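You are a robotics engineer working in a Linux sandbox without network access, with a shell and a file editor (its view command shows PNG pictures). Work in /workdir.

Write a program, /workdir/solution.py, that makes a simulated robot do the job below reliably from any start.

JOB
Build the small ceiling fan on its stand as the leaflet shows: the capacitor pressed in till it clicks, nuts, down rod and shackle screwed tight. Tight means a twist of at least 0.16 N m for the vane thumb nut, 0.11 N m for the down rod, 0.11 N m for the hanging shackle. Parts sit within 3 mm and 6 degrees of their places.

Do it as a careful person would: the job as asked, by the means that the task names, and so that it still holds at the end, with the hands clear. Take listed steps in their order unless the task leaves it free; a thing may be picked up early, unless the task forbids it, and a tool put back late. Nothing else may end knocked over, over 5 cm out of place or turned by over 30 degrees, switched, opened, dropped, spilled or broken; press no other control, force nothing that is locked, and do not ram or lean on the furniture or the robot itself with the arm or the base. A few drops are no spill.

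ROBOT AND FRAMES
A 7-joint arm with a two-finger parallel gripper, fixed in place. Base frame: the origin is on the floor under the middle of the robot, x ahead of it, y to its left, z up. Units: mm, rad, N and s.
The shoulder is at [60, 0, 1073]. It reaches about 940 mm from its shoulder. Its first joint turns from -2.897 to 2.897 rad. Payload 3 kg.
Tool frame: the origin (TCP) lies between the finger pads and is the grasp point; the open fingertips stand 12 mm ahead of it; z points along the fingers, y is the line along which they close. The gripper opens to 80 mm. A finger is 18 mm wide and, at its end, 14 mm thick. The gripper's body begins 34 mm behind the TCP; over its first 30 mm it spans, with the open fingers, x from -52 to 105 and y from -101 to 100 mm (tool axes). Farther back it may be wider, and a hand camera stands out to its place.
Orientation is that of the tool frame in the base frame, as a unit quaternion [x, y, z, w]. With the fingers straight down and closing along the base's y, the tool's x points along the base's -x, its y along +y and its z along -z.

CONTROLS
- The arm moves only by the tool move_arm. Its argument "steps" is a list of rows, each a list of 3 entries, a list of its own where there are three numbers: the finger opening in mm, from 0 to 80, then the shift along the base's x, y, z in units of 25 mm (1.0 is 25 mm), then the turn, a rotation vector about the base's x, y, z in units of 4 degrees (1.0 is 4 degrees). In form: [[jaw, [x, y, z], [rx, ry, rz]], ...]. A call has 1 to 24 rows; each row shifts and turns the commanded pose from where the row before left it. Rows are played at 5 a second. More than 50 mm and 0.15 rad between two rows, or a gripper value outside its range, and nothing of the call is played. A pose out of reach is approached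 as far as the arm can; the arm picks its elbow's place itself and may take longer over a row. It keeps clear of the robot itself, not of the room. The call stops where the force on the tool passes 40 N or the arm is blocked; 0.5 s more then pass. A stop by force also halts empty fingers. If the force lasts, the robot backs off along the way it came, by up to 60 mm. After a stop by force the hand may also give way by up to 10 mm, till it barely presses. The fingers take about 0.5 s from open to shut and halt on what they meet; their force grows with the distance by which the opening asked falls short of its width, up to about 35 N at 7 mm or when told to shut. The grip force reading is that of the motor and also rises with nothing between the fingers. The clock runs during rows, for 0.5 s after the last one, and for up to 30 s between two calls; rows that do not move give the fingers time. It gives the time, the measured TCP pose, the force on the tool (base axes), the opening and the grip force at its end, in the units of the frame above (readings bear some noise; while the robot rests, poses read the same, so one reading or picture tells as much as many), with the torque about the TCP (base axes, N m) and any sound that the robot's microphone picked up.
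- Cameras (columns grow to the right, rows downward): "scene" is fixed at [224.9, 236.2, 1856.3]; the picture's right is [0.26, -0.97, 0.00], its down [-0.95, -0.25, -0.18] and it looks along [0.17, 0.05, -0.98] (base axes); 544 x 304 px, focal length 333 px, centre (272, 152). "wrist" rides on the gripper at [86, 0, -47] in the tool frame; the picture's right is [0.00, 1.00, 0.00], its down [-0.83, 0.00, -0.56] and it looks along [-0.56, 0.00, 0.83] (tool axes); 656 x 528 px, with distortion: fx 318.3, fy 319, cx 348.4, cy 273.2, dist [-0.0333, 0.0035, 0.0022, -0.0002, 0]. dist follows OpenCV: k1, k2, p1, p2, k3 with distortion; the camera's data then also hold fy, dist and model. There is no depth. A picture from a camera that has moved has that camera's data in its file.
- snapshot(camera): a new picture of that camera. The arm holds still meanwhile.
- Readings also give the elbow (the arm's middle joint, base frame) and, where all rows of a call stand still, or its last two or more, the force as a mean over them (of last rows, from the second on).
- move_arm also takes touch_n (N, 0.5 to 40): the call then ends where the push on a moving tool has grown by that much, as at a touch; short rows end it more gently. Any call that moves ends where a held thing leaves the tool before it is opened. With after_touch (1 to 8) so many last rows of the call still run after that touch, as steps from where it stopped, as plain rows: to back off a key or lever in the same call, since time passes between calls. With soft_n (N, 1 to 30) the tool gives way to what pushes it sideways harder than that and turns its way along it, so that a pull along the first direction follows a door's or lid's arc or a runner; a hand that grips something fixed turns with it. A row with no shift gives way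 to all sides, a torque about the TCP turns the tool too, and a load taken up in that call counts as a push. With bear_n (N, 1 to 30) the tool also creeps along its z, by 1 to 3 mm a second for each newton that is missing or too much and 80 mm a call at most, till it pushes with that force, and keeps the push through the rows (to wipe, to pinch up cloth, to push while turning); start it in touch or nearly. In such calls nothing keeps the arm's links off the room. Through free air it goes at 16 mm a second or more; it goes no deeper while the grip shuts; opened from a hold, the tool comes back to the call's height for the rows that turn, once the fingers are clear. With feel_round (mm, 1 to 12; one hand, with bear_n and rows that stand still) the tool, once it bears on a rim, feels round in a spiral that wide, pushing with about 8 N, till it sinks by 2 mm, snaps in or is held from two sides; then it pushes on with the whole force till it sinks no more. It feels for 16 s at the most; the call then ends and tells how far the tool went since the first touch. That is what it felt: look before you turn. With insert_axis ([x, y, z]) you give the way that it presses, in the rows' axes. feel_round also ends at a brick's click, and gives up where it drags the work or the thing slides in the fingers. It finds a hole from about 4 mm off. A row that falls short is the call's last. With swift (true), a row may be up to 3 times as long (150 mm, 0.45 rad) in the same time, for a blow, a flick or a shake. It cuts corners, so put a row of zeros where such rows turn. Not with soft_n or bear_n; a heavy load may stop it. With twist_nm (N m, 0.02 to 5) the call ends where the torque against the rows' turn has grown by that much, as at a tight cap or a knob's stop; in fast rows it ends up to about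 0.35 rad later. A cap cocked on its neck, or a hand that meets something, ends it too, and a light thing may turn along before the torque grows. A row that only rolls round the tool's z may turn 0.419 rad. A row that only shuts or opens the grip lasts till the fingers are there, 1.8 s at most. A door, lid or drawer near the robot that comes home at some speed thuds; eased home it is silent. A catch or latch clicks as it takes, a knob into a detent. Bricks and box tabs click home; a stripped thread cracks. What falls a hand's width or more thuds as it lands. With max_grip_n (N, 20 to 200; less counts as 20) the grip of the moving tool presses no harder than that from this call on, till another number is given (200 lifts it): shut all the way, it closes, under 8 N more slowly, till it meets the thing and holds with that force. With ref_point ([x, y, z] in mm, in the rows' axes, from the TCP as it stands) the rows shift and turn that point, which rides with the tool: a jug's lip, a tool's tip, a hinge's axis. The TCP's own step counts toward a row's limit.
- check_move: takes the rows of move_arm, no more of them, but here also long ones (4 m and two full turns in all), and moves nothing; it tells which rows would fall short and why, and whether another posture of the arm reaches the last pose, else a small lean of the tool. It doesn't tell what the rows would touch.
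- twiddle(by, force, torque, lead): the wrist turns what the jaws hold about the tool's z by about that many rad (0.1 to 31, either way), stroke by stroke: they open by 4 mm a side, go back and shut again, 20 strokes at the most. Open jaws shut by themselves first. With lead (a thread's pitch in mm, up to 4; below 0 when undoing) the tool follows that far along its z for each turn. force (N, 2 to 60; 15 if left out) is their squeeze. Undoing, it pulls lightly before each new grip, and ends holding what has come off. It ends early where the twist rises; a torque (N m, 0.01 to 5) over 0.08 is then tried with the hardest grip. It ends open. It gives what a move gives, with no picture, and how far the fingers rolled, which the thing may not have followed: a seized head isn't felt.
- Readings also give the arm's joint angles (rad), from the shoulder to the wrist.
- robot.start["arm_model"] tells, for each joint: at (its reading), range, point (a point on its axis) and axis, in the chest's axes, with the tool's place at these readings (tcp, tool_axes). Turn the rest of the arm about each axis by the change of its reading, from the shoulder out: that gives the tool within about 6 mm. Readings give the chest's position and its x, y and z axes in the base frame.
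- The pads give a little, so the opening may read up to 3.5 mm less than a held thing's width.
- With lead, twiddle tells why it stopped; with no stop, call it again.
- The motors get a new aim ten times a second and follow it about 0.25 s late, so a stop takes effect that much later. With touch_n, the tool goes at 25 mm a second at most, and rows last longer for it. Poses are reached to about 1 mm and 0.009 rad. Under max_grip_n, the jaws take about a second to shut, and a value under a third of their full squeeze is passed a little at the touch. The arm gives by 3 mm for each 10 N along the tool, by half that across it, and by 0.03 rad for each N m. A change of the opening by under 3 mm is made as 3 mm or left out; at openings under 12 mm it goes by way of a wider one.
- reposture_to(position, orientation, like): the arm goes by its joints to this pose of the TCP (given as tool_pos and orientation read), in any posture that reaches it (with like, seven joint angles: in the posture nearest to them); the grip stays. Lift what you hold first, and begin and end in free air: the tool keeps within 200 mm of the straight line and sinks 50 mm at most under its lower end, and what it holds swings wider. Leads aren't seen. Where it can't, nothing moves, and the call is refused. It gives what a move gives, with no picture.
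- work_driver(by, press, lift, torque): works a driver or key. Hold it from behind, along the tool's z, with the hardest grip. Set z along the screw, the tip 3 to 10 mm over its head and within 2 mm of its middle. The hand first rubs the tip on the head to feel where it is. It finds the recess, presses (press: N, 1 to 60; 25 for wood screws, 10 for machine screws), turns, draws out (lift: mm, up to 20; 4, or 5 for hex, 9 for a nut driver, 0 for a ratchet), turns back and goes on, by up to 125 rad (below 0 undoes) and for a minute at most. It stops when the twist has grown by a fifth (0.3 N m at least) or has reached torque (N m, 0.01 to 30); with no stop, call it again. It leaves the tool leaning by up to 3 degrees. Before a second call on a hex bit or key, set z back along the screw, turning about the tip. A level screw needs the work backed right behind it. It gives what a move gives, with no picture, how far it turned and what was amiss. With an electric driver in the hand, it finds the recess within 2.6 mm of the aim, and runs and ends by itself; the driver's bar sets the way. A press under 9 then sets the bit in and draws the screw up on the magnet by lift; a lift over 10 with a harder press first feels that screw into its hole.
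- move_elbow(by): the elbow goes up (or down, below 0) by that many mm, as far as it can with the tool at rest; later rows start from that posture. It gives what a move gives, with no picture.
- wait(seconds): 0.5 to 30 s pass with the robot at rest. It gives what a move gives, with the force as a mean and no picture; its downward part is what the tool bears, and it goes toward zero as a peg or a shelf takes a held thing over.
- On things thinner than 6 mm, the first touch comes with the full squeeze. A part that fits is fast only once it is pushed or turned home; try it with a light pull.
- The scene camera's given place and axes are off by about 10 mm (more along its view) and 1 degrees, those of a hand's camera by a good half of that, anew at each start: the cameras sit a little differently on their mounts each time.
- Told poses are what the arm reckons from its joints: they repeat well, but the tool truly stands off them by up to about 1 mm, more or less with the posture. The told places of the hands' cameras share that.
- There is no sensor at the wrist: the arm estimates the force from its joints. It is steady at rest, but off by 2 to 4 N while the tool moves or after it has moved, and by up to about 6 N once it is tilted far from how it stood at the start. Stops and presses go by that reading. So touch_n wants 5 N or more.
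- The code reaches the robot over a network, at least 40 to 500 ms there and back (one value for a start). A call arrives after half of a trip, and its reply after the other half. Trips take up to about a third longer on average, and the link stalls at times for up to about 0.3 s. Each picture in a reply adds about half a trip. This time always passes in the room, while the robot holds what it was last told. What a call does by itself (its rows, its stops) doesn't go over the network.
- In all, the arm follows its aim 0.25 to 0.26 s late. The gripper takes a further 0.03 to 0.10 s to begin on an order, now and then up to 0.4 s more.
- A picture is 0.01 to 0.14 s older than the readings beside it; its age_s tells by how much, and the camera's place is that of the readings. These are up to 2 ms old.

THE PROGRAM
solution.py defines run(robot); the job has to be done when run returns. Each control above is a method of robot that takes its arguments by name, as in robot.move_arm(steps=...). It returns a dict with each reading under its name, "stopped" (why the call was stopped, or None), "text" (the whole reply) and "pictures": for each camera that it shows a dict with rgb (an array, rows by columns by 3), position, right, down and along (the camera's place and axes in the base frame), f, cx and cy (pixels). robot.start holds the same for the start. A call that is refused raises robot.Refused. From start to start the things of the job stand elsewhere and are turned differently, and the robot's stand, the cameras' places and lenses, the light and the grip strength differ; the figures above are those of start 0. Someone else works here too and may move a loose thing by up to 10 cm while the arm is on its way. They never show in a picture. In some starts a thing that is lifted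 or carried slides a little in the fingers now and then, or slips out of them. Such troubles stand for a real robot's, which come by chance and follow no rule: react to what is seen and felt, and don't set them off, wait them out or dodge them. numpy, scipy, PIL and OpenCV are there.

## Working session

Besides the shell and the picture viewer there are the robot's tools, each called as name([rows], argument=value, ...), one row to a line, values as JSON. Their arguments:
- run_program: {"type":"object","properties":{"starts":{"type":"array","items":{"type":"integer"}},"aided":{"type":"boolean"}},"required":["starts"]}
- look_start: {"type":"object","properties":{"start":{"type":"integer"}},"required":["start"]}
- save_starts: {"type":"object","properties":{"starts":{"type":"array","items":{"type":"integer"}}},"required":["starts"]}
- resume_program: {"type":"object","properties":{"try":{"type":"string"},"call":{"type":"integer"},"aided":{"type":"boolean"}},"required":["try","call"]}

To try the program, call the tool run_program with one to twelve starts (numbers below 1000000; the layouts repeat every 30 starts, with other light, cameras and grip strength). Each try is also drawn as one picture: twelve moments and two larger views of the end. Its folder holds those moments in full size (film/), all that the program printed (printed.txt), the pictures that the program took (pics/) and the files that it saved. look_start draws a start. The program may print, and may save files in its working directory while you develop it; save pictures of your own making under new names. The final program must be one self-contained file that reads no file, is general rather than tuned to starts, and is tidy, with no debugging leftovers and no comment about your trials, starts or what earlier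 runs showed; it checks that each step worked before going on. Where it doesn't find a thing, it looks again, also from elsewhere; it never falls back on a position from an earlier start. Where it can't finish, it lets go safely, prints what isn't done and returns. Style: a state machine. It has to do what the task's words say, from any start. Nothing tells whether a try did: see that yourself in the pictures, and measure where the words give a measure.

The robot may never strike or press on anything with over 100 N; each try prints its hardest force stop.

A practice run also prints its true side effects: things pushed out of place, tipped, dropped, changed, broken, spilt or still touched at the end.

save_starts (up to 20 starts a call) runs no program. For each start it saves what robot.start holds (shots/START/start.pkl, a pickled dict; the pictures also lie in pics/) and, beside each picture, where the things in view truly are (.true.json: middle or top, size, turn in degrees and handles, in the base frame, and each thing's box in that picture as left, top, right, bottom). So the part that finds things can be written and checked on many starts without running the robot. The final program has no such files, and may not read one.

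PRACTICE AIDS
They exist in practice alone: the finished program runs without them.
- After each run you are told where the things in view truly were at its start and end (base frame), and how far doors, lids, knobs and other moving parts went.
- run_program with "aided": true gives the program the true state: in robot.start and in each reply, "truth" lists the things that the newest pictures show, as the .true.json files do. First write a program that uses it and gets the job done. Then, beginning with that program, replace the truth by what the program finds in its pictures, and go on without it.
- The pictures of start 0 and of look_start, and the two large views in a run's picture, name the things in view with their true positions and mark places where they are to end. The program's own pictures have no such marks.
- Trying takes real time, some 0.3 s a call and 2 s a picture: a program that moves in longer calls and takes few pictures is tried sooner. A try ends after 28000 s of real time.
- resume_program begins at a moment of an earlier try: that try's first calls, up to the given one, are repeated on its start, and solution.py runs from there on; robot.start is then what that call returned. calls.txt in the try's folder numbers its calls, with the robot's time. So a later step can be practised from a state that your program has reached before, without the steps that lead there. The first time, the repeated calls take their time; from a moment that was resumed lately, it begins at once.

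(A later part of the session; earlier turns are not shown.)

```bash
cd /workdir; cat src/40_vision.py src/50_arm.py
```

```text
# ------------------------------------------------------------------------------ vision

def told_camera(data):
    return pose(data["position"], turn(turn_vector(np.c_[data["right"], data["down"], data["along"]])))


def unhidden(points, eye, screens):
    """Which points lie behind none of the screens, each of them a shape and its pose."""
    shown = np.ones(len(points), bool)
    for shape, frame in screens:
        back = inverse(frame)
        shown[shown] = ~shape.hides(place(back, points[shown]), place(back, eye))
    return shown


class Picture:
    """A picture without its lens distortion. A wrist picture knows the tool's pose and opening."""

    BINS = 8

    def __init__(self, data, camera, tool=None, opening=80.0):
        self.lens = np.array([[data["f"], 0, data["cx"]], [0, data.get("fy", data["f"]), data["cy"]], [0, 0, 1]])
        self.size = data["rgb"].shape[1::-1]
        maps = cv2.initUndistortRectifyMap(self.lens, np.array(data.get("dist", [0.0] * 5)), None, self.lens,
                                           self.size, cv2.CV_32FC1)
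        self.rgb = cv2.remap(data["rgb"].astype(np.float32), *maps, cv2.INTER_CUBIC).clip(0, 255)
        self.image = cv2.GaussianBlur(np.sqrt(self.rgb + 8), (0, 0), 0.6)
        self.camera, self.tool, self.responses = camera, tool, {}
        self.screens = [] if tool is None else [(fingers(round(opening), 1.5), tool)]

    @property
    def eye(self):
        return self.camera[:3, 3]

    def homogeneous(self, points):
        return place(inverse(self.camera), points) @ self.lens.T

    def pixels(self, points):
        seen = self.homogeneous(points)
        return seen[..., :2] / np.maximum(seen[..., 2:], 1)

    def shows(self, points, screens=()):
        """Which points lie within the picture and behind neither the fingers nor the screens."""
        pixels = self.pixels(points)
        shown = ((pixels > 3) & (pixels < np.subtract(self.size, 4))).all(1)
        shown[shown] = unhidden(points[shown], self.eye, [*self.screens, *screens])
        return shown

    def sample(self, image, pixels):
        return cv2.remap(image, pixels.astype(np.float32), None, cv2.INTER_LINEAR, borderMode=cv2.BORDER_REPLICATE)

    def tints(self, points):
        """The colour at each point, as logarithms: red over green, green over blue, and brightness."""
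        pixels = self.pixels(points)[:, None]
        rgb = np.vstack([self.sample(self.rgb, pixels[k:k + 30000])[:, 0] for k in range(0, len(points), 30000)])
        return np.log(rgb + 4) @ np.array([[1, 0, 1 / 3], [-1, 1, 1 / 3], [0, -1, 1 / 3]])

    def edges_across(self, pixels, normals, reach):
        """The offsets and strengths of the edges that cross each normal within `reach` pixels."""
        offsets = np.arange(-reach - 1, reach + 1.1, 0.5)
        line = pixels[:, None] + offsets[:, None] * normals[:, None]
        sideways = normals[:, None, ::-1] * (1, -1)
        profile = sum(self.sample(self.image, line + side * sideways) for side in (-1.2, 0, 1.2)) / 3
        slope = length(profile[:, 2:] - profile[:, :-2])
        before, middle, after = slope[:, :-2], slope[:, 1:-1], slope[:, 2:]
        peaks = offsets[2:-2] + 0.25 * (before - after) / np.minimum(before - 2 * middle + after, -1e-6)
        strengths = ((middle > before) & (middle >= after)) * edge_strength(middle)
        return np.where(strengths > 0, peaks, 0), strengths

    def response(self, spread):
        """For each direction and pixel, how strong an edge of that direction is within `spread` pixels."""
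        if spread not in self.responses:
            window = cv2.getStructuringElement(cv2.MORPH_ELLIPSE, (2 * spread + 1,) * 2)
            self.responses[spread] = np.stack([
                cv2.addWeighted(cv2.dilate(layer, window), 0.6,
                                cv2.GaussianBlur(cv2.dilate(layer, None), (0, 0), spread / 2), 0.4, 0)
                for layer in self.layers])
        return self.responses[spread]

    def layers(self):
        """The strength of the edges, from 0 to 255, in each of their directions."""
        du, dv = (cv2.Sobel(self.image, -1, *order, scale=1 / 8) for order in ((1, 0), (0, 1)))
        uu, uv, vv = (cv2.blur(np.sum(a * b, 2), (3, 3)) for a, b in ((du, du), (du, dv), (dv, dv)))
        strength, direction = edge_strength(np.sqrt(uu + vv + 1e-6)), np.arctan2(2 * uv, uu - vv) / 2
        return [(255 * strength * cv2.pow(np.cos(direction - float(angle)), 8)).astype(np.uint8)
                for angle in circle(self.BINS) / 2]


def edge_strength(slope):
    return np.clip((slope - 0.15) / 0.55, 0, 1)


class Evidence:
    """The picture edges near a shape's own edges, and how a change of pose would move the latter."""

    def __init__(self, shape, frame, pictures, screens, reach):
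        parts, middle = [], place(frame, shape.middle)
        for picture in pictures:
            points, pieces = shape.edges(place(inverse(frame), picture.eye))
            points, pieces = place(frame, points), pieces @ frame[:3, :3].T
            shown = picture.shows(points, screens)
            if not shown.any():
                continue
            points, pixels = points[shown], picture.pixels(points[shown])
            along = picture.pixels(points + pieces[shown] / 10) - pixels
            normals = unit(along)[:, ::-1] * (1, -1)
            pull = np.stack([np.sum((picture.pixels(points + axis / 10) - pixels) * normals, 1) * 10
                             for axis in np.eye(3)], 1)
            axes = picture.camera[:3, :3]
            effect = np.c_[pull, np.cross(points - middle, pull),
                           -pull @ axes, -np.cross(points - picture.eye, pull) @ axes]
            parts.append((effect, length(along) * 10, *picture.edges_across(pixels, normals, reach)))
        nothing = (np.zeros((0, 12)), np.zeros(0), np.zeros((0, 4 * reach + 1)), np.zeros((0, 4 * reach + 1)))
        self.effect, self.spans, self.offsets, self.strengths = map(np.concatenate, zip(nothing, *parts))
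        self.reach = reach

    def nearness(self, shifts, width):
        return self.strengths * np.exp(-0.5 * ((self.offsets - shifts[:, None]) / width) ** 2)

    def score(self):
        """The share of the shape's edges that the pictures show in their place."""
        found = self.nearness(np.zeros(len(self.spans)), 1.0).max(1, initial=0)
        return found @ self.spans / (self.spans.sum() + 20)

    def solve(self, stiffness, strain):
        """The change that lays the edges on the picture's, against a spring that is already strained."""
        effect, change = self.effect[:, :len(strain)], np.zeros(len(strain))
        for width in np.geomspace(self.reach / 2, max(self.reach / 6, 0.6), 10):
            near = self.nearness(effect @ change, width)
            weighted = effect * (self.spans / (near.sum(1) + 0.3))[:, None]
            change = np.linalg.solve(weighted.T @ (effect * near.sum(1)[:, None]) + stiffness,
                                     weighted.T @ np.sum(near * self.offsets, 1) - stiffness @ strain)
        return change


def spring(shifts, turns, axes=np.eye(3), pivot=np.zeros(3)):
    """The stiffness that lets a pose shift and turn by about that much along and about the axes.

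    The turns are about a pivot, given from the shape's middle.
    """
    strain = np.kron(np.eye(2), axes.T)
    strain[:3, 3:] = axes.T @ np.cross(np.eye(3), pivot).T
    return strain.T @ np.diag(1 / np.r_[shifts, turns] ** 2) @ strain


FREE = spring((5, 5, 5), (0.3, 0.3, 0.3))
STANDING = spring((10, 10, 0.001), (1e-5, 1e-5, 0.3))
SEATED = spring((1, 1, 1), (0.01, 0.01, 0.1))
NEARLY_THERE = spring((1, 1, 0.001), (1e-5, 1e-5, 0.0005))
ABOUT_THERE = spring((1, 1, 0.001), (1e-5, 1e-5, 0.02))


def nudged(shape, frame, change):
    middle = place(frame, shape.middle)
    return pose(middle + change[:3], turn(change[3:6])) @ pose(-middle) @ frame


def refine(shape, frame, pictures, stiffness=FREE, screens=(), reaches=(5, 3, 2)):
    """The pose near `frame` that fits the pictures best, and its score."""
    strain = np.zeros(6)
    for reach in reaches:
        change = Evidence(shape, frame, pictures, screens, reach).solve(stiffness, strain)
        frame, strain = nudged(shape, frame, change), strain + change
    return frame, Evidence(shape, frame, pictures, screens, 2).score()


def calibrate(shape, frame, pictures, reaches=(24, 16, 12, 8, 6, 4, 3, 2, 2)):
    """Fit a thing's pose and the camera's place on the hand together, and correct the pictures."""
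    stiffness, strain = np.zeros((12, 12)), np.zeros(12)
    stiffness[:6, :6], stiffness[6:, 6:] = STANDING, spring((8, 8, 8), (0.02, 0.02, 0.02))
    for reach in reaches:
        change = Evidence(shape, frame, pictures, (), reach).solve(stiffness, strain)
        frame, strain = nudged(shape, frame, change), strain + change
        for picture in pictures:
            picture.camera = picture.camera @ pose(change[6:9], turn(change[9:]))
    return frame, Evidence(shape, frame, pictures, (), 2).score()


DIRECTIONS = sphere(200)


@functools.cache
def template(shape, direction):
    """Some edges of a shape as they show from afar, about its middle."""
    points, pieces = shape.edges(shape.middle + DIRECTIONS[direction] * max(300, 3 * shape.radius))
    reach = np.cumsum(length(np.cross(pieces, DIRECTIONS[direction])))
    chosen = np.searchsorted(reach, np.linspace(0.01, 0.99, 56) * reach[-1])
    return points[chosen] - shape.middle, unit(pieces[chosen])


def match(shape, axes, middles, pictures, spread, screens=()):
    """How well the pictures bear out the shape with axes[k] and its middle at middles[k, m]."""
    centre = middles.mean((0, 1))
    total, weight = np.zeros(middles.shape[:2]), np.full(middles.shape[:2], 0.3)
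    for picture in pictures:
        shown = picture.shows(middles[0], screens)
        if not shown.any():
            continue
        directions = (unit(picture.eye - centre) @ axes @ DIRECTIONS.T).argmax(1)
        points, pieces = (np.stack(part) @ np.swapaxes(axes, 1, 2)
                          for part in zip(*(template(shape, int(k)) for k in directions)))
        along = picture.pixels(centre + points + pieces) - picture.pixels(centre + points)
        bins = np.round((bearing(along) / np.pi + 0.5) * Picture.BINS).astype(np.int32) % Picture.BINS
        scale = picture.lens[0, 0] / length(picture.eye - centre)
        response = picture.response(int(np.clip(round(spread * scale), 1, 8)))
        width, height = picture.size
        offsets = (points @ picture.camera[:3, :3] @ picture.lens.T).astype(np.float32)
        for some in np.array_split(np.arange(len(axes)), min(len(axes), len(axes) * len(shown) // 600 + 1)):
            origins = picture.homogeneous(middles[some][:, shown]).astype(np.float32)
            u, v, depth = (origins[:, :, None, c] + offsets[some, None, :, c] for c in range(3))
            depth = np.maximum(depth, 1)
            cells = ((v / depth + 0.5).clip(0, height - 1).astype(np.int32) * width
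                     + (u / depth + 0.5).clip(0, width - 1).astype(np.int32) + bins[some, None] * width * height)
            total[np.ix_(some, shown)] += response.take(cells).sum(2, dtype=np.int32) / (255 * cells.shape[2])
        weight += shown
    return total / weight


def search(shape, axes, spots, pictures, spread, count, apart=0.0, screens=()):
    """The best few poses in which the shape, with one of the axes, rests under its middle on a spot.

    The poses differ in their axes or lie a little apart; with `apart`, they lie that far apart.
    """
    if not len(spots):
        return []
    rises = np.multiply.outer(-((shape.surface(4.0) - shape.middle) @ axes[:, 2].T).min(0), Z)
    tiles = np.unique((spots[:, :2] - spots[:, :2].min(0)) // 150, axis=0, return_inverse=True)[1].ravel()
    scores, best = np.zeros((len(axes), len(spots))), []
    for tile in range(tiles.max() + 1):
        scores[:, tiles == tile] = match(shape, axes, spots[tiles == tile] + rises[:, None], pictures, spread, screens)
    while len(best) < count and scores.max() > 0:
        k, m = np.unravel_index(scores.argmax(), scores.shape)
        best.append(pose(spots[m] + rises[k], axes[k]) @ pose(-shape.middle))
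        alike = (length((axes - axes[k]).reshape(-1, 9)) < 0.6) | (apart > 0)
        scores[alike[:, None] & (length(spots - spots[m]) < (apart or 4 * spread))] = 0
    return best


def best_fit(shape, frames, pictures, *settings, **named):
    """Refine each of the poses, and give the best with its score."""
    fits = [refine(shape, frame, pictures, *settings, **named) for frame in frames]
    return max(fits, key=lambda fit: fit[1], default=(None, 0.0))


def patch(centre, half, spacing, heights):
    """Spots in a square about a point, at each of the heights."""
    offsets = np.arange(-half, half + 0.01, spacing)
    return grid(centre[0] + offsets, centre[1] + offsets, np.array(heights, float))


# ----------------------------------------------------------------------------- the arm

def pointing_down(yaw, lean=np.zeros(3)):
    """Tool axes with the camera on the side opposite to `yaw`, then leant by a rotation vector."""
    return turn(lean) @ about(Z, yaw) @ np.diag([-1.0, 1.0, -1.0])


def yaw_and_lean(tool):
    lean = swing(-Z, tool[..., :3, 2])
    return bearing(-(turn(-lean) @ tool[..., :3, :3])[..., 0]), lean


class Kinematics:
    """Foretells the arm's posture for many tool poses at once."""

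    def __init__(self, start):
        model, chest = start["arm_model"], np.array(start["chest position"])
        self.rest, self.range = np.array(model["at"]), np.array(model["range"])
        self.points, self.axes = np.array(model["point"]) + chest, unit(model["axis"])
        self.tool = pose(model["tcp"] + chest, turn(turn_vector(np.array(model["tool_axes"]).T)))
        self.shoulder = self.points[1]
        points, _, tool = self.forward(np.zeros((1, 7)))
        self.upper_arm, self.forearm, self.hand = np.diff([*points[0, [1, 3, 5]], tool[0, :3, 3]], axis=0)
        self.reach = length(self.upper_arm) + length(self.forearm)

    def forward(self, joints):
        """The joints' points and axes and the tool's pose."""
        frame, points, axes = pose(np.zeros((len(joints), 3))), [], []
        for point, axis, change in zip(self.points, self.axes, (joints - self.rest).T):
            points.append(frame[:, :3, :3] @ point + frame[:, :3, 3])
            axes.append(frame[:, :3, :3] @ axis)
            rotation = about(axis, change)
            frame = frame @ pose(point - rotation @ point, rotation)
        return np.stack(points, 1), np.stack(axes, 1), frame @ self.tool

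    def wrist(self, tools, last_joint):
        """Where the wrist is, seen from the shoulder."""
        hand = self.hand[0] * heading(-last_joint) + self.hand[2] * Z
        return tools[:, :3, 3] - (tools[:, :3, :3] @ hand[..., None])[..., 0] - self.shoulder

    def postures(self, tools):
        """Joint angles for each tool pose, with the elbow on top, and whether they reach it.

        The wrist's place sets the arm's joints and these the hand's; a few rounds make the two agree.
        """
        upper, fore = length(self.upper_arm), length(self.forearm)
        upper_kink, fore_kink = (np.arctan2(link[0], link[2]) for link in (self.upper_arm, self.forearm))
        wrist = tools[:, :3, 3] - self.hand[2] * tools[:, :3, 2] - self.shoulder
        for _ in range(10):
            bend = np.arccos(np.clip((length(wrist) ** 2 - upper ** 2 - fore ** 2) / (2 * upper * fore), -1, 1))
            lift = np.arccos(unit(wrist)[:, 2]) - np.arctan2(fore * np.sin(bend), upper + fore * np.cos(bend))
            facing, pitch = bearing(wrist), (lift + bend - fore_kink)[:, None]
            along = heading(facing) * np.sin(pitch) + Z * np.cos(pitch)
            across = heading(facing + np.pi / 2)
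            rest = np.stack([np.cross(across, along), across, along], 1) @ tools[:, :3, :3]
            last = wrap(np.arctan2(rest[:, 2, 1], -rest[:, 2, 0]), self.range[6].mean())
            before, wrist = wrist, self.wrist(tools, last)
        joints = np.c_[facing, lift - upper_kink, 0 * bend, bend + upper_kink - fore_kink,
                       bearing(rest[:, :, 2]), np.arccos(np.clip(rest[:, 2, 2], -1, 1)), last]
        allowed = np.clip(joints, *self.range.T)
        return allowed, (allowed == joints).all(1) & (length(wrist - before) < 1) & (bend > 0)

    def drawn_in(self, tools):
        """The poses, each drawn toward the shoulder as far as it takes to bring it in reach."""
        wrist = self.wrist(tools, self.postures(tools)[0][:, 6])
        farthest = np.sqrt(np.maximum((self.reach - 6) ** 2 - wrist[:, 2] ** 2, 0))
        return pose(heading(bearing(wrist)) * np.minimum(farthest - length(wrist[:, :2]), 0)[:, None]) @ tools

    def at_ease(self, joints, wrist, angle, distance):
        """Whether the postures keep that far from the joints' stops, a straight wrist and a stretched arm."""
        room = np.minimum(joints - self.range[:, 0], self.range[:, 1] - joints).min(1)
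        room = np.minimum(room, joints[:, 5] - 0.1)
        return (room > angle) & (length(wrist - self.shoulder) < self.reach - distance)

    def links(self, joints):
        """The middles of the balls that wrap the wrist and the forearm, and the wrist's own middle."""
        points, axes, tool = self.forward(joints)
        elbow, wrist, across = points[:, 3], points[:, 5], axes[:, 5]
        flange = tool[:, :3, 3] - 210 * tool[:, :3, 2]
        forearm = [wrist + (elbow - wrist) * share + across * side for share in (0, 0.25, 0.5) for side in (-60, 60)]
        return np.stack([flange, wrist, *forearm], 1), wrist


class Trouble(Exception):
    """A step did not work."""


class Slipped(Trouble):
    """The held part has left the fingers."""


class Arm:
    """The robot's controls in terms of poses. `load` are the points of a held part in the tool's frame."""

    STILL = [[0, 0, 0], [0, 0, 0]]

    def __init__(self, robot):
        self.robot, self.kinematics = robot, Kinematics(robot.start)
        self.opening, self.mount = 80.0, CAMERA_MOUNT
        self.load, self.least_width = None, 0.0
        self.read(robot.start)
        self.camera_offset = self.told_tool(robot.start["pictures"]["wrist"])[:3, 3] - self.position

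    @staticmethod
    def told_tool(picture):
        return told_camera(picture) @ inverse(CAMERA_MOUNT)

    def read(self, reply):
        self.position = np.array(reply["tool_pos"], float)
        self.tool = pose(self.position, Rotation.from_quat(reply["orientation"]).as_matrix())
        self.joints, self.elbow, self.width = np.array(reply["joint angles"]), reply["elbow"], reply["width"]
        self.stopped, self.text = reply["stopped"], reply["text"]
        if self.load is not None and self.width < self.least_width:
            self.load = None
            raise Slipped("the part has slipped out of the fingers")

    def heard(self, sound):
        return any("heard" in line and sound in line for line in self.text.splitlines())

    def rows(self, start, poses):
        rows = []
        for goal in poses:
            shift, rotation = (goal - start)[:3, 3], turn_vector(goal[:3, :3] @ start[:3, :3].T)
            rows.append([float(self.opening), (shift / 25).tolist(), (rotation / (4 * DEG)).tolist()])
            start = goal
        return rows

    def play(self, rows, **options):
        self.read(self.robot.move_arm(steps=rows, **options))

    def follow(self, poses, stride=45.0, **options):
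        """Go through the poses by straight lines. Tells whether the arm went on to the end."""
        path = [self.tool]
        for goal in poses:
            start = path[-1]
            shift, rotation = (goal - start)[:3, 3], turn_vector(goal[:3, :3] @ start[:3, :3].T)
            count = int(max(length(shift) / stride, length(rotation) / 0.135)) + 1
            shares = np.arange(1, count + 1)[:, None] / count
            path.extend(pose(start[:3, 3] + shares * shift, turn(shares * rotation) @ start[:3, :3]))
        for first in range(1, len(path), 24):
            self.play(self.rows(self.tool if first == 1 else path[first - 1], path[first:first + 24]), **options)
            if self.stopped:
                return False
        return True

    def settle(self, goal):
        """Go to a pose nearby, and take up what is left of the way."""
        for _ in range(4):
            if not self.follow([goal], 20.0):
                raise Trouble(self.stopped)
            error = inverse(self.tool) @ goal
            if length(error[:3, 3]) < 0.3 and length(turn_vector(error[:3, :3])) < 0.003:
                return

    def travel(self, goal, heights):
        """Go to a pose over all that is in the way, and come to rest there.

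        The elbow is kept up. An empty hand whose wrist has bent over backward on the way starts anew.
        """
        for again in (False, True):
            if again:
                self.unwind()
            self.raise_elbow()
            arrived = self.follow([*route(self, goal, heights), goal, goal], 45.0 if self.load is None else 30.0)
            if not arrived or self.load is not None or self.joints[5] > 0:
                break
        if not arrived or length(self.position - goal[:3, 3]) > 8:
            raise Trouble(self.stopped or "a pose is out of reach")
        self.raise_elbow()

    def raise_elbow(self):
        highest = self.kinematics.forward(self.kinematics.postures(self.tool[None])[0])[0][0, 3, 2]
        if self.elbow[2] < highest - 14:
            self.read(self.robot.move_elbow(by=300))

    def unwind(self, height=TABLE + 450):
        """If a joint is near its stop, take an easy posture high over the table."""
        kinematics = self.kinematics
        if not kinematics.at_ease(self.joints[None], kinematics.shoulder, 0.1, 0)[0]:
            facing = bearing(self.position - kinematics.shoulder)
            self.follow([raised(self.tool, max(height - self.position[2], 0))])
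            tool = pose(kinematics.shoulder * (1, 1, 0) + 480 * heading(facing) + height * Z, pointing_down(facing))
            self.read(self.robot.reposture_to(
                position=tool[:3, 3].tolist(), orientation=Rotation.from_matrix(tool[:3, :3]).as_quat().tolist(),
                like=kinematics.postures(tool[None])[0][0].tolist()))

    def sink(self, depth, touch, stride=1.5):
        """Go straight down until the tool is touched with that force. Tells whether it was."""
        return not self.follow([raised(self.tool, -depth)], stride, touch_n=touch)

    def feel_round(self, force):
        """Feel round for the hole, pushing straight down."""
        self.play([[float(self.opening), *self.STILL]] * 3, bear_n=force, feel_round=4, insert_axis=[0, 0, -1])

    def grip(self, opening):
        self.opening, self.load = opening, None
        self.play([[float(opening), *self.STILL]] * 2)

    def twiddle(self, thread, torque):
        """Screw on what is between the fingers by some turns. Tells whether it has come tight.

        It ends open and in an easy posture; a wrist near its stop goes back by half a turn.
        """
        opening = self.opening
        self.read(self.robot.twiddle(by=31, lead=thread.pitch, force=thread.squeeze, torque=torque))
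        tight, self.opening = "rose to the torque" in self.text, self.width
        if self.width < opening - 3:
            self.grip(opening + 3)
        low, high = self.kinematics.range[6]
        if not low + 0.4 < self.joints[6] < high - 0.4:
            back = np.sign((low + high) / 2 - self.joints[6]) * np.array([0.5, 1]) * np.pi
            self.follow(self.tool @ pose(axes=about(Z, back)))
        self.raise_elbow()
        return tight

    def picture(self):
        data = self.robot.snapshot(camera="wrist")["pictures"]["wrist"]
        tool = pose(-self.camera_offset) @ self.told_tool(data)
        return Picture(data, tool @ self.mount, tool, self.width)
```

```bash
cd /workdir; cat src/60_world.py src/70_scene.py
```

```text
# --------------------------------------------------------------- free space and routes

class HeightMap:
    """The height of the highest thing over each spot of the table."""

    CELL, CORNER, SIZE = 2.0, np.array([-500.0, -1100.0]), (850, 1100)
    LINK_RADIUS = 62.0

    def __init__(self, clouds, lowest=TABLE):
        self.tops = np.full(self.SIZE, lowest, np.float32)
        for points in clouds:
            np.maximum.at(self.tops, self.cells(points), points[:, 2])
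        self.widened = {}

    def cells(self, points):
        return tuple(((points[..., k] - self.CORNER[k]) / self.CELL + 0.5).astype(int).clip(0, self.SIZE[k] - 1)
                     for k in (0, 1))

    def under(self, points):
        return self.tops[self.cells(points)]

    def spread(self, margin):
        if margin not in self.widened:
            cells = round(margin / self.CELL)
            square = cv2.dilate(self.tops, None, iterations=round(0.42 * cells))
            self.widened[margin] = cv2.dilate(square, cv2.getStructuringElement(cv2.MORPH_CROSS, (3, 3)),
                                              iterations=cells - round(0.42 * cells))
        return self.widened[margin]

    def gap(self, points, margin):
        """How far the lowest of the points stands over all that is within `margin` of it sideways."""
        return (points[..., 2] - self.spread(margin)[self.cells(points)]).min(-1)

    def gap_of(self, frames, points, margin):
        """The same for the points of a body in each of many poses."""
        to_cells = np.diag([1 / self.CELL, 1 / self.CELL, 1, 1]) @ pose((*(self.CELL / 2 - self.CORNER), 0))
        points = np.c_[points, np.ones(len(points))].T.astype(np.float32)
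        x, y, z = ((to_cells @ frames)[:, k].astype(np.float32) @ points for k in range(3))
        return (z - self.spread(margin).take(x.astype(np.int32) * self.SIZE[1] + y.astype(np.int32), mode="clip")).min(1)

    def link_gap(self, links):
        return np.minimum(self.gap(links, 36) - self.LINK_RADIUS, self.gap(links, 60) - 0.6 * self.LINK_RADIUS)


def route(arm, goal, heights, clearance=18.0):
    """Poses that lead straight up, across as low as is safe, and straight down to the goal.

    On the way across, the joints turn evenly, so that none of them meets its stop. What would be
    out of reach high up is drawn in.
    """
    kinematics, ends = arm.kinematics, np.array([arm.tool, goal])
    last = kinematics.postures(goal[None])[0][0]
    count = int(max(length((goal - arm.tool)[:2, 3]) / 10, np.abs(last - arm.joints).max() / 0.05, 1)) + 2
    shares = np.linspace(0, 1, count)[:, None]
    joints = arm.joints + shares * (last - arm.joints)
    poses = kinematics.forward(joints)[2]
    misses = (ends - poses[[0, -1]])[:, :3, 3]
    poses[:, :3, 3] += misses[0] + shares * (misses[1] - misses[0])
    poses[[0, -1]] = ends
    body = [HAND.surface(14.0), fingers(round(max(arm.width, arm.opening))).surface(8.0)]
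    body = np.vstack(body if arm.load is None else body + [arm.load])
    levels = np.linspace(*ends[:, 2, 3], count)
    for _ in range(2):
        gap = np.minimum(heights.gap_of(poses, body, 16), heights.link_gap(kinematics.links(joints)[0]))
        levels = np.maximum(poses[:, 2, 3] + clearance - gap, levels)
        for a, b in itertools.combinations(range(count), 2):
            levels[a:b + 1] = np.maximum(levels[a:b + 1], np.linspace(levels[a], levels[b], b - a + 1))
        poses[:, 2, 3] = levels
        poses = kinematics.drawn_in(poses)
        joints = kinematics.postures(poses)[0]
    up, down = (kinematics.drawn_in(raised(end, np.arange(0, level - end[2, 3], 42.0)))[1:]
                for end, level in zip(ends, levels[[0, -1]]))
    return [*up, *poses[sorted({*range(0, count, 2), count - 1})], *down[::-1], goal]


def viewpoint(arm, heights, target, distance, azimuth, slant):
    """A free tool pose that shows the target from about that side, or None."""
    tries = grid(np.arange(0, 200, 20), np.array([1, 0.6, 0.2, -0.5]), circle(24))
    further, share, roll = tries.T
    toward = -(heading(azimuth) * np.sin(slant * share)[:, None] + np.outer(np.cos(slant * share), Z))
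    axes = turn(swing(Z, toward)) @ about(Z, roll) @ about(X, -7 * DEG)
    tools = pose(target - toward * (distance + further)[:, None], axes) @ inverse(CAMERA_MOUNT)
    joints, reached = arm.kinematics.postures(tools)
    links, wrist = arm.kinematics.links(joints)
    body = np.vstack([HAND.surface(14.0), fingers(round(arm.opening)).surface(8.0)])
    free = np.minimum(heights.gap_of(tools, body, 16), heights.link_gap(links)) > 15
    free &= reached & arm.kinematics.at_ease(joints, wrist, 0.25, 20)
    lean = length(yaw_and_lean(tools)[1])
    cost = further / 60 + 2 * (1 - share) + 2 * lean ** 2 + 0.1 * np.abs(joints[:, 6] - arm.joints[6])
    return tools[np.where(free, cost, np.inf).argmin()] if free.any() else None


# --------------------------------------------------------------- what is known of the table

@dataclasses.dataclass(eq=False)
class Part:
    """A part and its pose. `seat` is the number of the seat that it has been put on.

    It is `fast` once it has clicked or come tight there, and `done` once it has been seen in place.
    It is `inspected` once it has been measured from close by where it now lies, and `doubted` if it
    then did not show under the hand. `lettering` sums the signs that a capacitor's z points to its top.
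    `rests` are the poses in which it has been set aside.
    """

    kind: Kind
    frame: np.ndarray
    seat: int = None
    fast: bool = False
    done: bool = False
    inspected: bool = False
    doubted: bool = False
    lettering: float = 0.0
    tightenings: int = 0
    rests: tuple = ()

    @property
    def middle(self):
        return place(self.frame, self.kind.shape.middle)


def cloud(bodies):
    return [place(frame, shape.surface(1.4)) for shape, frame in bodies]


def spun(shape, frame, axis, angle):
    """The pose turned about one of its own axes, through the shape's middle."""
    return frame @ pose(shape.middle, about(axis, angle)) @ pose(-shape.middle)


def lettering(frame, picture):
    """How much more of the capacitor's print shows just over its middle than just under it."""
    angles, levels = circle(96), np.arange(4, 32.1, 0.5)
    points = place(frame, 9.85 * heading(angles)[:, None] + np.outer(levels, Z))
    brightness = np.log(picture.sample(picture.rgb, picture.pixels(points))[..., :2].sum(2) + 8)
    facing = np.sum(heading(angles) @ frame[:3, :3].T * unit(picture.eye - points[:, 28]), 1) > 0.3
    ink = np.clip(np.median(brightness, 1, keepdims=True) - brightness - 0.12, 0, 0.5)[facing].sum(0)
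    return ink[np.abs(levels - 22.25) < 3.75].sum() - ink[np.abs(levels - 13.75) < 3.75].sum()


class Scene:
    """The motor, the boards, the leaflet and the parts, as last seen.

    `mirages` looked like parts from afar but not from close by. `failed` are grips that did not work.
    `drawn` is how far the stand has been drawn away from its working place, to free a part.
    """

    def __init__(self):
        self.motor, self.drawn, self.white = None, np.zeros(3), np.zeros(3)
        self.boards, self.pegs, self.leaflets, self.parts = [], [], [], []
        self.lost_at, self.mirages, self.failed = [], [], []
        self.table, self.clutter = np.zeros((0, 3)), np.zeros((0, 3))

    def of_kind(self, kind):
        return [part for part in self.parts if part.kind is kind]

    def bodies(self, *but):
        """The motor and the parts: all that can hide a part."""
        return [(MOTOR, self.motor)] + [(part.kind.shape, part.frame) for part in self.parts if part not in but]

    def missing(self):
        return [kind for kind in EASIEST_SEEN_FIRST if len(self.of_kind(kind)) < len(kind.seats)]

    def loose(self):
        return [part for part in self.parts if part.seat is None]

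    def free_seats(self, kind):
        return sorted(set(range(len(kind.seats))) - {part.seat for part in self.of_kind(kind)})

    def heights(self, *but, wary=False, vanes=False, motor=True):
        """The height map. A wary one reckons with each missing part standing anywhere.

        With `vanes`, it is as it will be when all the vanes are on.
        """
        fixtures = [(shape, frame) for shape, frames in
                    ((BOARD, self.boards), (BOARD_RESTS, self.boards[:1]), (BOARD_PEG, self.pegs),
                     (LEAFLET, self.leaflets), (VANE, self.motor @ ARMS if vanes else ())) for frame in frames]
        heights = HeightMap([self.clutter, *cloud(fixtures + self.bodies(*but)[0 if motor else 1:])])
        for kind in self.missing() if wary else ():
            heights.tops = np.maximum(heights.tops, np.float32(VANE_RESTS + 2 * kind.shape.middle[2]))
        return heights

    def seat(self, kind, number):
        return self.motor @ kind.seats[number]

    def move_motor(self, frame):
        for part in self.parts:
            if part.seat is not None:
                part.frame = frame @ inverse(self.motor) @ part.frame
        self.motor = frame

    def shifted(self, shift):
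        """The scene as it would be with the stand drawn by that much."""
        scene = copy.copy(self)
        scene.parts = [part if part.seat is None else copy.copy(part) for part in self.parts]
        scene.drawn = self.drawn + shift
        scene.move_motor(pose(shift) @ self.motor)
        return scene

    def floor(self, kind=None, upper=False):
        """The heights at which a part of that kind lies: table, boards, stand and motor; if `upper`, also the vanes."""
        boards = [(BOARD, raised(board, (kind is VANES) * (VANE_RESTS - BOARD_TOP))) for board in self.boards]
        vanes = [(VANE, part.frame) for part in self.of_kind(VANES) if upper and part.seat is not None]
        return HeightMap(cloud(boards + vanes + [(MOTOR_AND_FEET, self.motor)]))

    def mark_pegs(self):
        """The vanes lie along their board's x. The other board has a peg under the rod and one at the next corner."""
        along = sum((vane.frame[:3, 0] for vane in self.of_kind(VANES)), np.zeros(3))
        self.boards[0] = max(self.boards[0] @ turns(4), key=lambda board: board[:3, 0] @ along)
        corners = self.boards[1] @ turns(4) @ pose((85, 85, 0))
        under_rod = [k for k in range(4) for rod in self.of_kind(RODS) if length((corners[k] - rod.frame)[:3, 3]) < 10]
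        self.pegs = list(corners[[under_rod[0], under_rod[0] - 1]] if under_rod else corners)

    def coloured(self, limits, tints):
        tints = tints - self.white
        return ((tints > limits[0]) & (tints < limits[1])).all(-1)

    def looks_like(self, kind, frame, pictures):
        """Whether the kind's colour shows there. A standing rod mirrors the table, whatever its colour."""
        core = place(frame, kind.core)
        return (kind is RODS and frame[2, 2] > 0.9) or any(
            np.mean(self.coloured(kind.tints, picture.tints(core)) & picture.shows(core)) > 0.3 for picture in pictures)

    def taken(self, kind, frame, *but):
        """Whether a known part or a mirage already fills that place."""
        own = place(frame, kind.shape.surface(4.0))[::3]
        for part in self.parts + [mirage for mirage in self.mirages if mirage.kind is kind and not but]:
            if part not in but and length(part.middle - place(frame, kind.shape.middle)) < 150:
                close = length(own[:, None] - place(part.frame, part.kind.shape.surface(4.0))[::3]) < 4
                if max(close.any(0).mean(), close.any(1).mean()) > 0.3:
                    return True
        return False

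    def likely_spots(self, kind, spots, pictures):
        """The spots on the floors that are free of loose parts and near something of the kind's colour."""
        known, found = HeightMap(cloud((part.kind.shape, part.frame) for part in self.loose())), []
        for lowest, floor in ((0, self.floor(kind)), (MOTOR_TOP + 1, self.floor(upper=True))):
            level = spots + np.outer(floor.under(spots) - spots[:, 2], Z)
            probes = level + min(kind.shape.middle[2], 25 if kind.shape.radius > 40 else 12) * Z
            likely = np.zeros(floor.SIZE, np.uint8)
            for picture in pictures:
                coloured = self.coloured(kind.tints, picture.tints(probes)) | (kind is RODS)
                likely[floor.cells(probes[coloured & picture.shows(probes)])] = 1
            likely = cv2.dilate(likely, None, iterations=6)[floor.cells(spots)] > 0
            found.append(level[likely & (level[:, 2] > lowest) & (known.gap(level[:, None], 6) >= 0)])
        return np.vstack(found)

    def find(self, kind, spots, pictures):
        """Add the parts of a kind that are not yet known and show plainly over the spots.

        Gives those that need a closer look, the likeliest first: faint ones, and all once a part has been lost.
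        """
        shape, faint = kind.shape, []
        for rough in search(shape, kind.attitudes, self.likely_spots(kind, spots, pictures), pictures, 3,
                            20 if kind is NUTS else 8, apart=min(shape.radius, 35), screens=self.bodies()):
            if kind in self.missing() and not self.taken(kind, rough):
                frame, score = self.fit_near(kind, place(rough, shape.middle), 6, pictures)
                if not self.lost_at and self.believable(kind, frame, score - 0.1, pictures):
                    self.parts.append(Part(kind, frame))
                elif self.believable(kind, frame, score + 0.1, pictures):
                    faint.append((frame, score))
        return [Part(kind, frame) for frame, _ in sorted(faint, key=lambda fit: -fit[1])]

    def measure(self, part, pictures):
        """The part's pose near the known one, and its score."""
        kind, screens = part.kind, self.bodies(part)
        fits = [refine(kind.shape, part.frame, pictures, screens=screens, reaches=reaches)
                for reaches in ((3, 2), (8, 5, 3, 2))]
        floor = self.floor(kind, part.middle[2] > MOTOR_TOP)
        return self.settled(kind, *max(fits, key=lambda fit: fit[1]), pictures, screens, floor)

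    def confirm(self, part, pictures):
        """Measure a part again. Tells whether it still shows about where it was."""
        frame, score = self.measure(part, pictures)
        found = self.believable(part.kind, frame, score, pictures, part)
        part.frame = frame if found else part.frame
        return found

    @staticmethod
    def outline(part, eye):
        return place(part.frame, part.kind.shape.edges(place(inverse(part.frame), eye))[0][::3])

    def in_view(self, part, pictures, *but, share=0.7):
        """The pictures that can show that share of the part's outline."""
        return [picture for picture in pictures
                if picture.shows(self.outline(part, picture.eye), self.bodies(part, *but)).mean() > share]

    def glimpse(self, part, picture):
        """The part's pose and score by one picture, taking its height and tilt as known."""
        return refine(part.kind.shape, part.frame, [picture], ABOUT_THERE, self.bodies(part))

    def forget(self, part):
        self.parts.remove(part)
        self.lost_at.append(part.middle)

    def review(self, pictures, centre, radius):
        """Measure the loose parts near a point again; forget those that the pictures should show and do not."""
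        for part in self.loose():
            showing = self.in_view(part, pictures) if length((part.middle - centre)[:2]) < radius else []
            if len(showing) == 1 and self.glimpse(part, showing[0])[1] < 0.7 * part.kind.least_score:
                self.forget(part)
            elif len(showing) > 1 and not part.inspected and not self.confirm(part, showing):
                self.forget(part)

    def supported(self, kind, frame, *but):
        """Whether a part in that pose lies on something, and not in it."""
        points = place(frame, kind.shape.surface(4.0))
        floor = self.floor(upper=points[:, 2].mean() > MOTOR_TOP)
        floor.tops = cv2.erode(floor.tops, None, iterations=2)
        return floor.gap(points, 0) > -4.5 and (kind is VANES or self.heights(*but).gap(points, 4) < 4.5)

    def believable(self, kind, frame, score, pictures, *but):
        if score < kind.least_score or self.taken(kind, frame, *but):
            return False
        showing = self.in_view(Part(kind, frame), pictures, *but, share=0.35)
        return (len(showing) >= min(len(pictures), 2) and self.looks_like(kind, frame, showing)
                and self.supported(kind, frame, *but))

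    def fit_near(self, kind, middle, half, pictures, *but):
        """The best pose of a part of that kind, lying in any way, with its middle about there."""
        shape, screens, floor = kind.shape, self.bodies(*but), self.floor(kind, middle[2] > MOTOR_TOP)
        levels = np.unique(floor.under(patch(middle, 12, 12, [0])).round())
        frames = search(shape, kind.attitudes, patch(middle, half, 2, levels), pictures, 1.5, 3)
        frame, score = best_fit(shape, frames, pictures, screens=screens, reaches=(4, 3, 2))
        if score < 0.8 * kind.least_score:
            return frame, score
        rival = spun(shape, frame, X, np.pi) if kind.round else spun(shape, frame, Z, np.pi / 2)
        frame, score = best_fit(shape, [frame, rival], pictures, screens=screens, reaches=(4, 3, 2))
        return self.settled(kind, frame, score, pictures, screens, floor)

    @staticmethod
    def settled(kind, frame, score, pictures, screens, floor):
        """The pose squared up and set down on the floor, if that fits the pictures about as well."""
        shape = kind.shape
        quarters = turn(swing(frame[2, :3], np.round(frame[2, :3]))).T if not kind.round else None
        axes = frame[:3, :3] @ quarters if not kind.round else stood(unit(frame[:3, 2] * (
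            (0, 0, 1) if abs(frame[2, 2]) > 0.7 else (1, 1, 0))))
        square = pose(place(frame, shape.middle), axes) @ pose(-shape.middle)
        gap = floor.gap(place(square, shape.surface(4.0)), 0)
        if abs(gap) < 4.5 and length(swing(axes[:, 2], frame[:3, 2])) < 9 * DEG:
            square, square_score = refine(shape, raised(square, -gap), pictures, STANDING, screens)
            if square_score > score - 0.07:
                return square, square_score
        return frame, score
```

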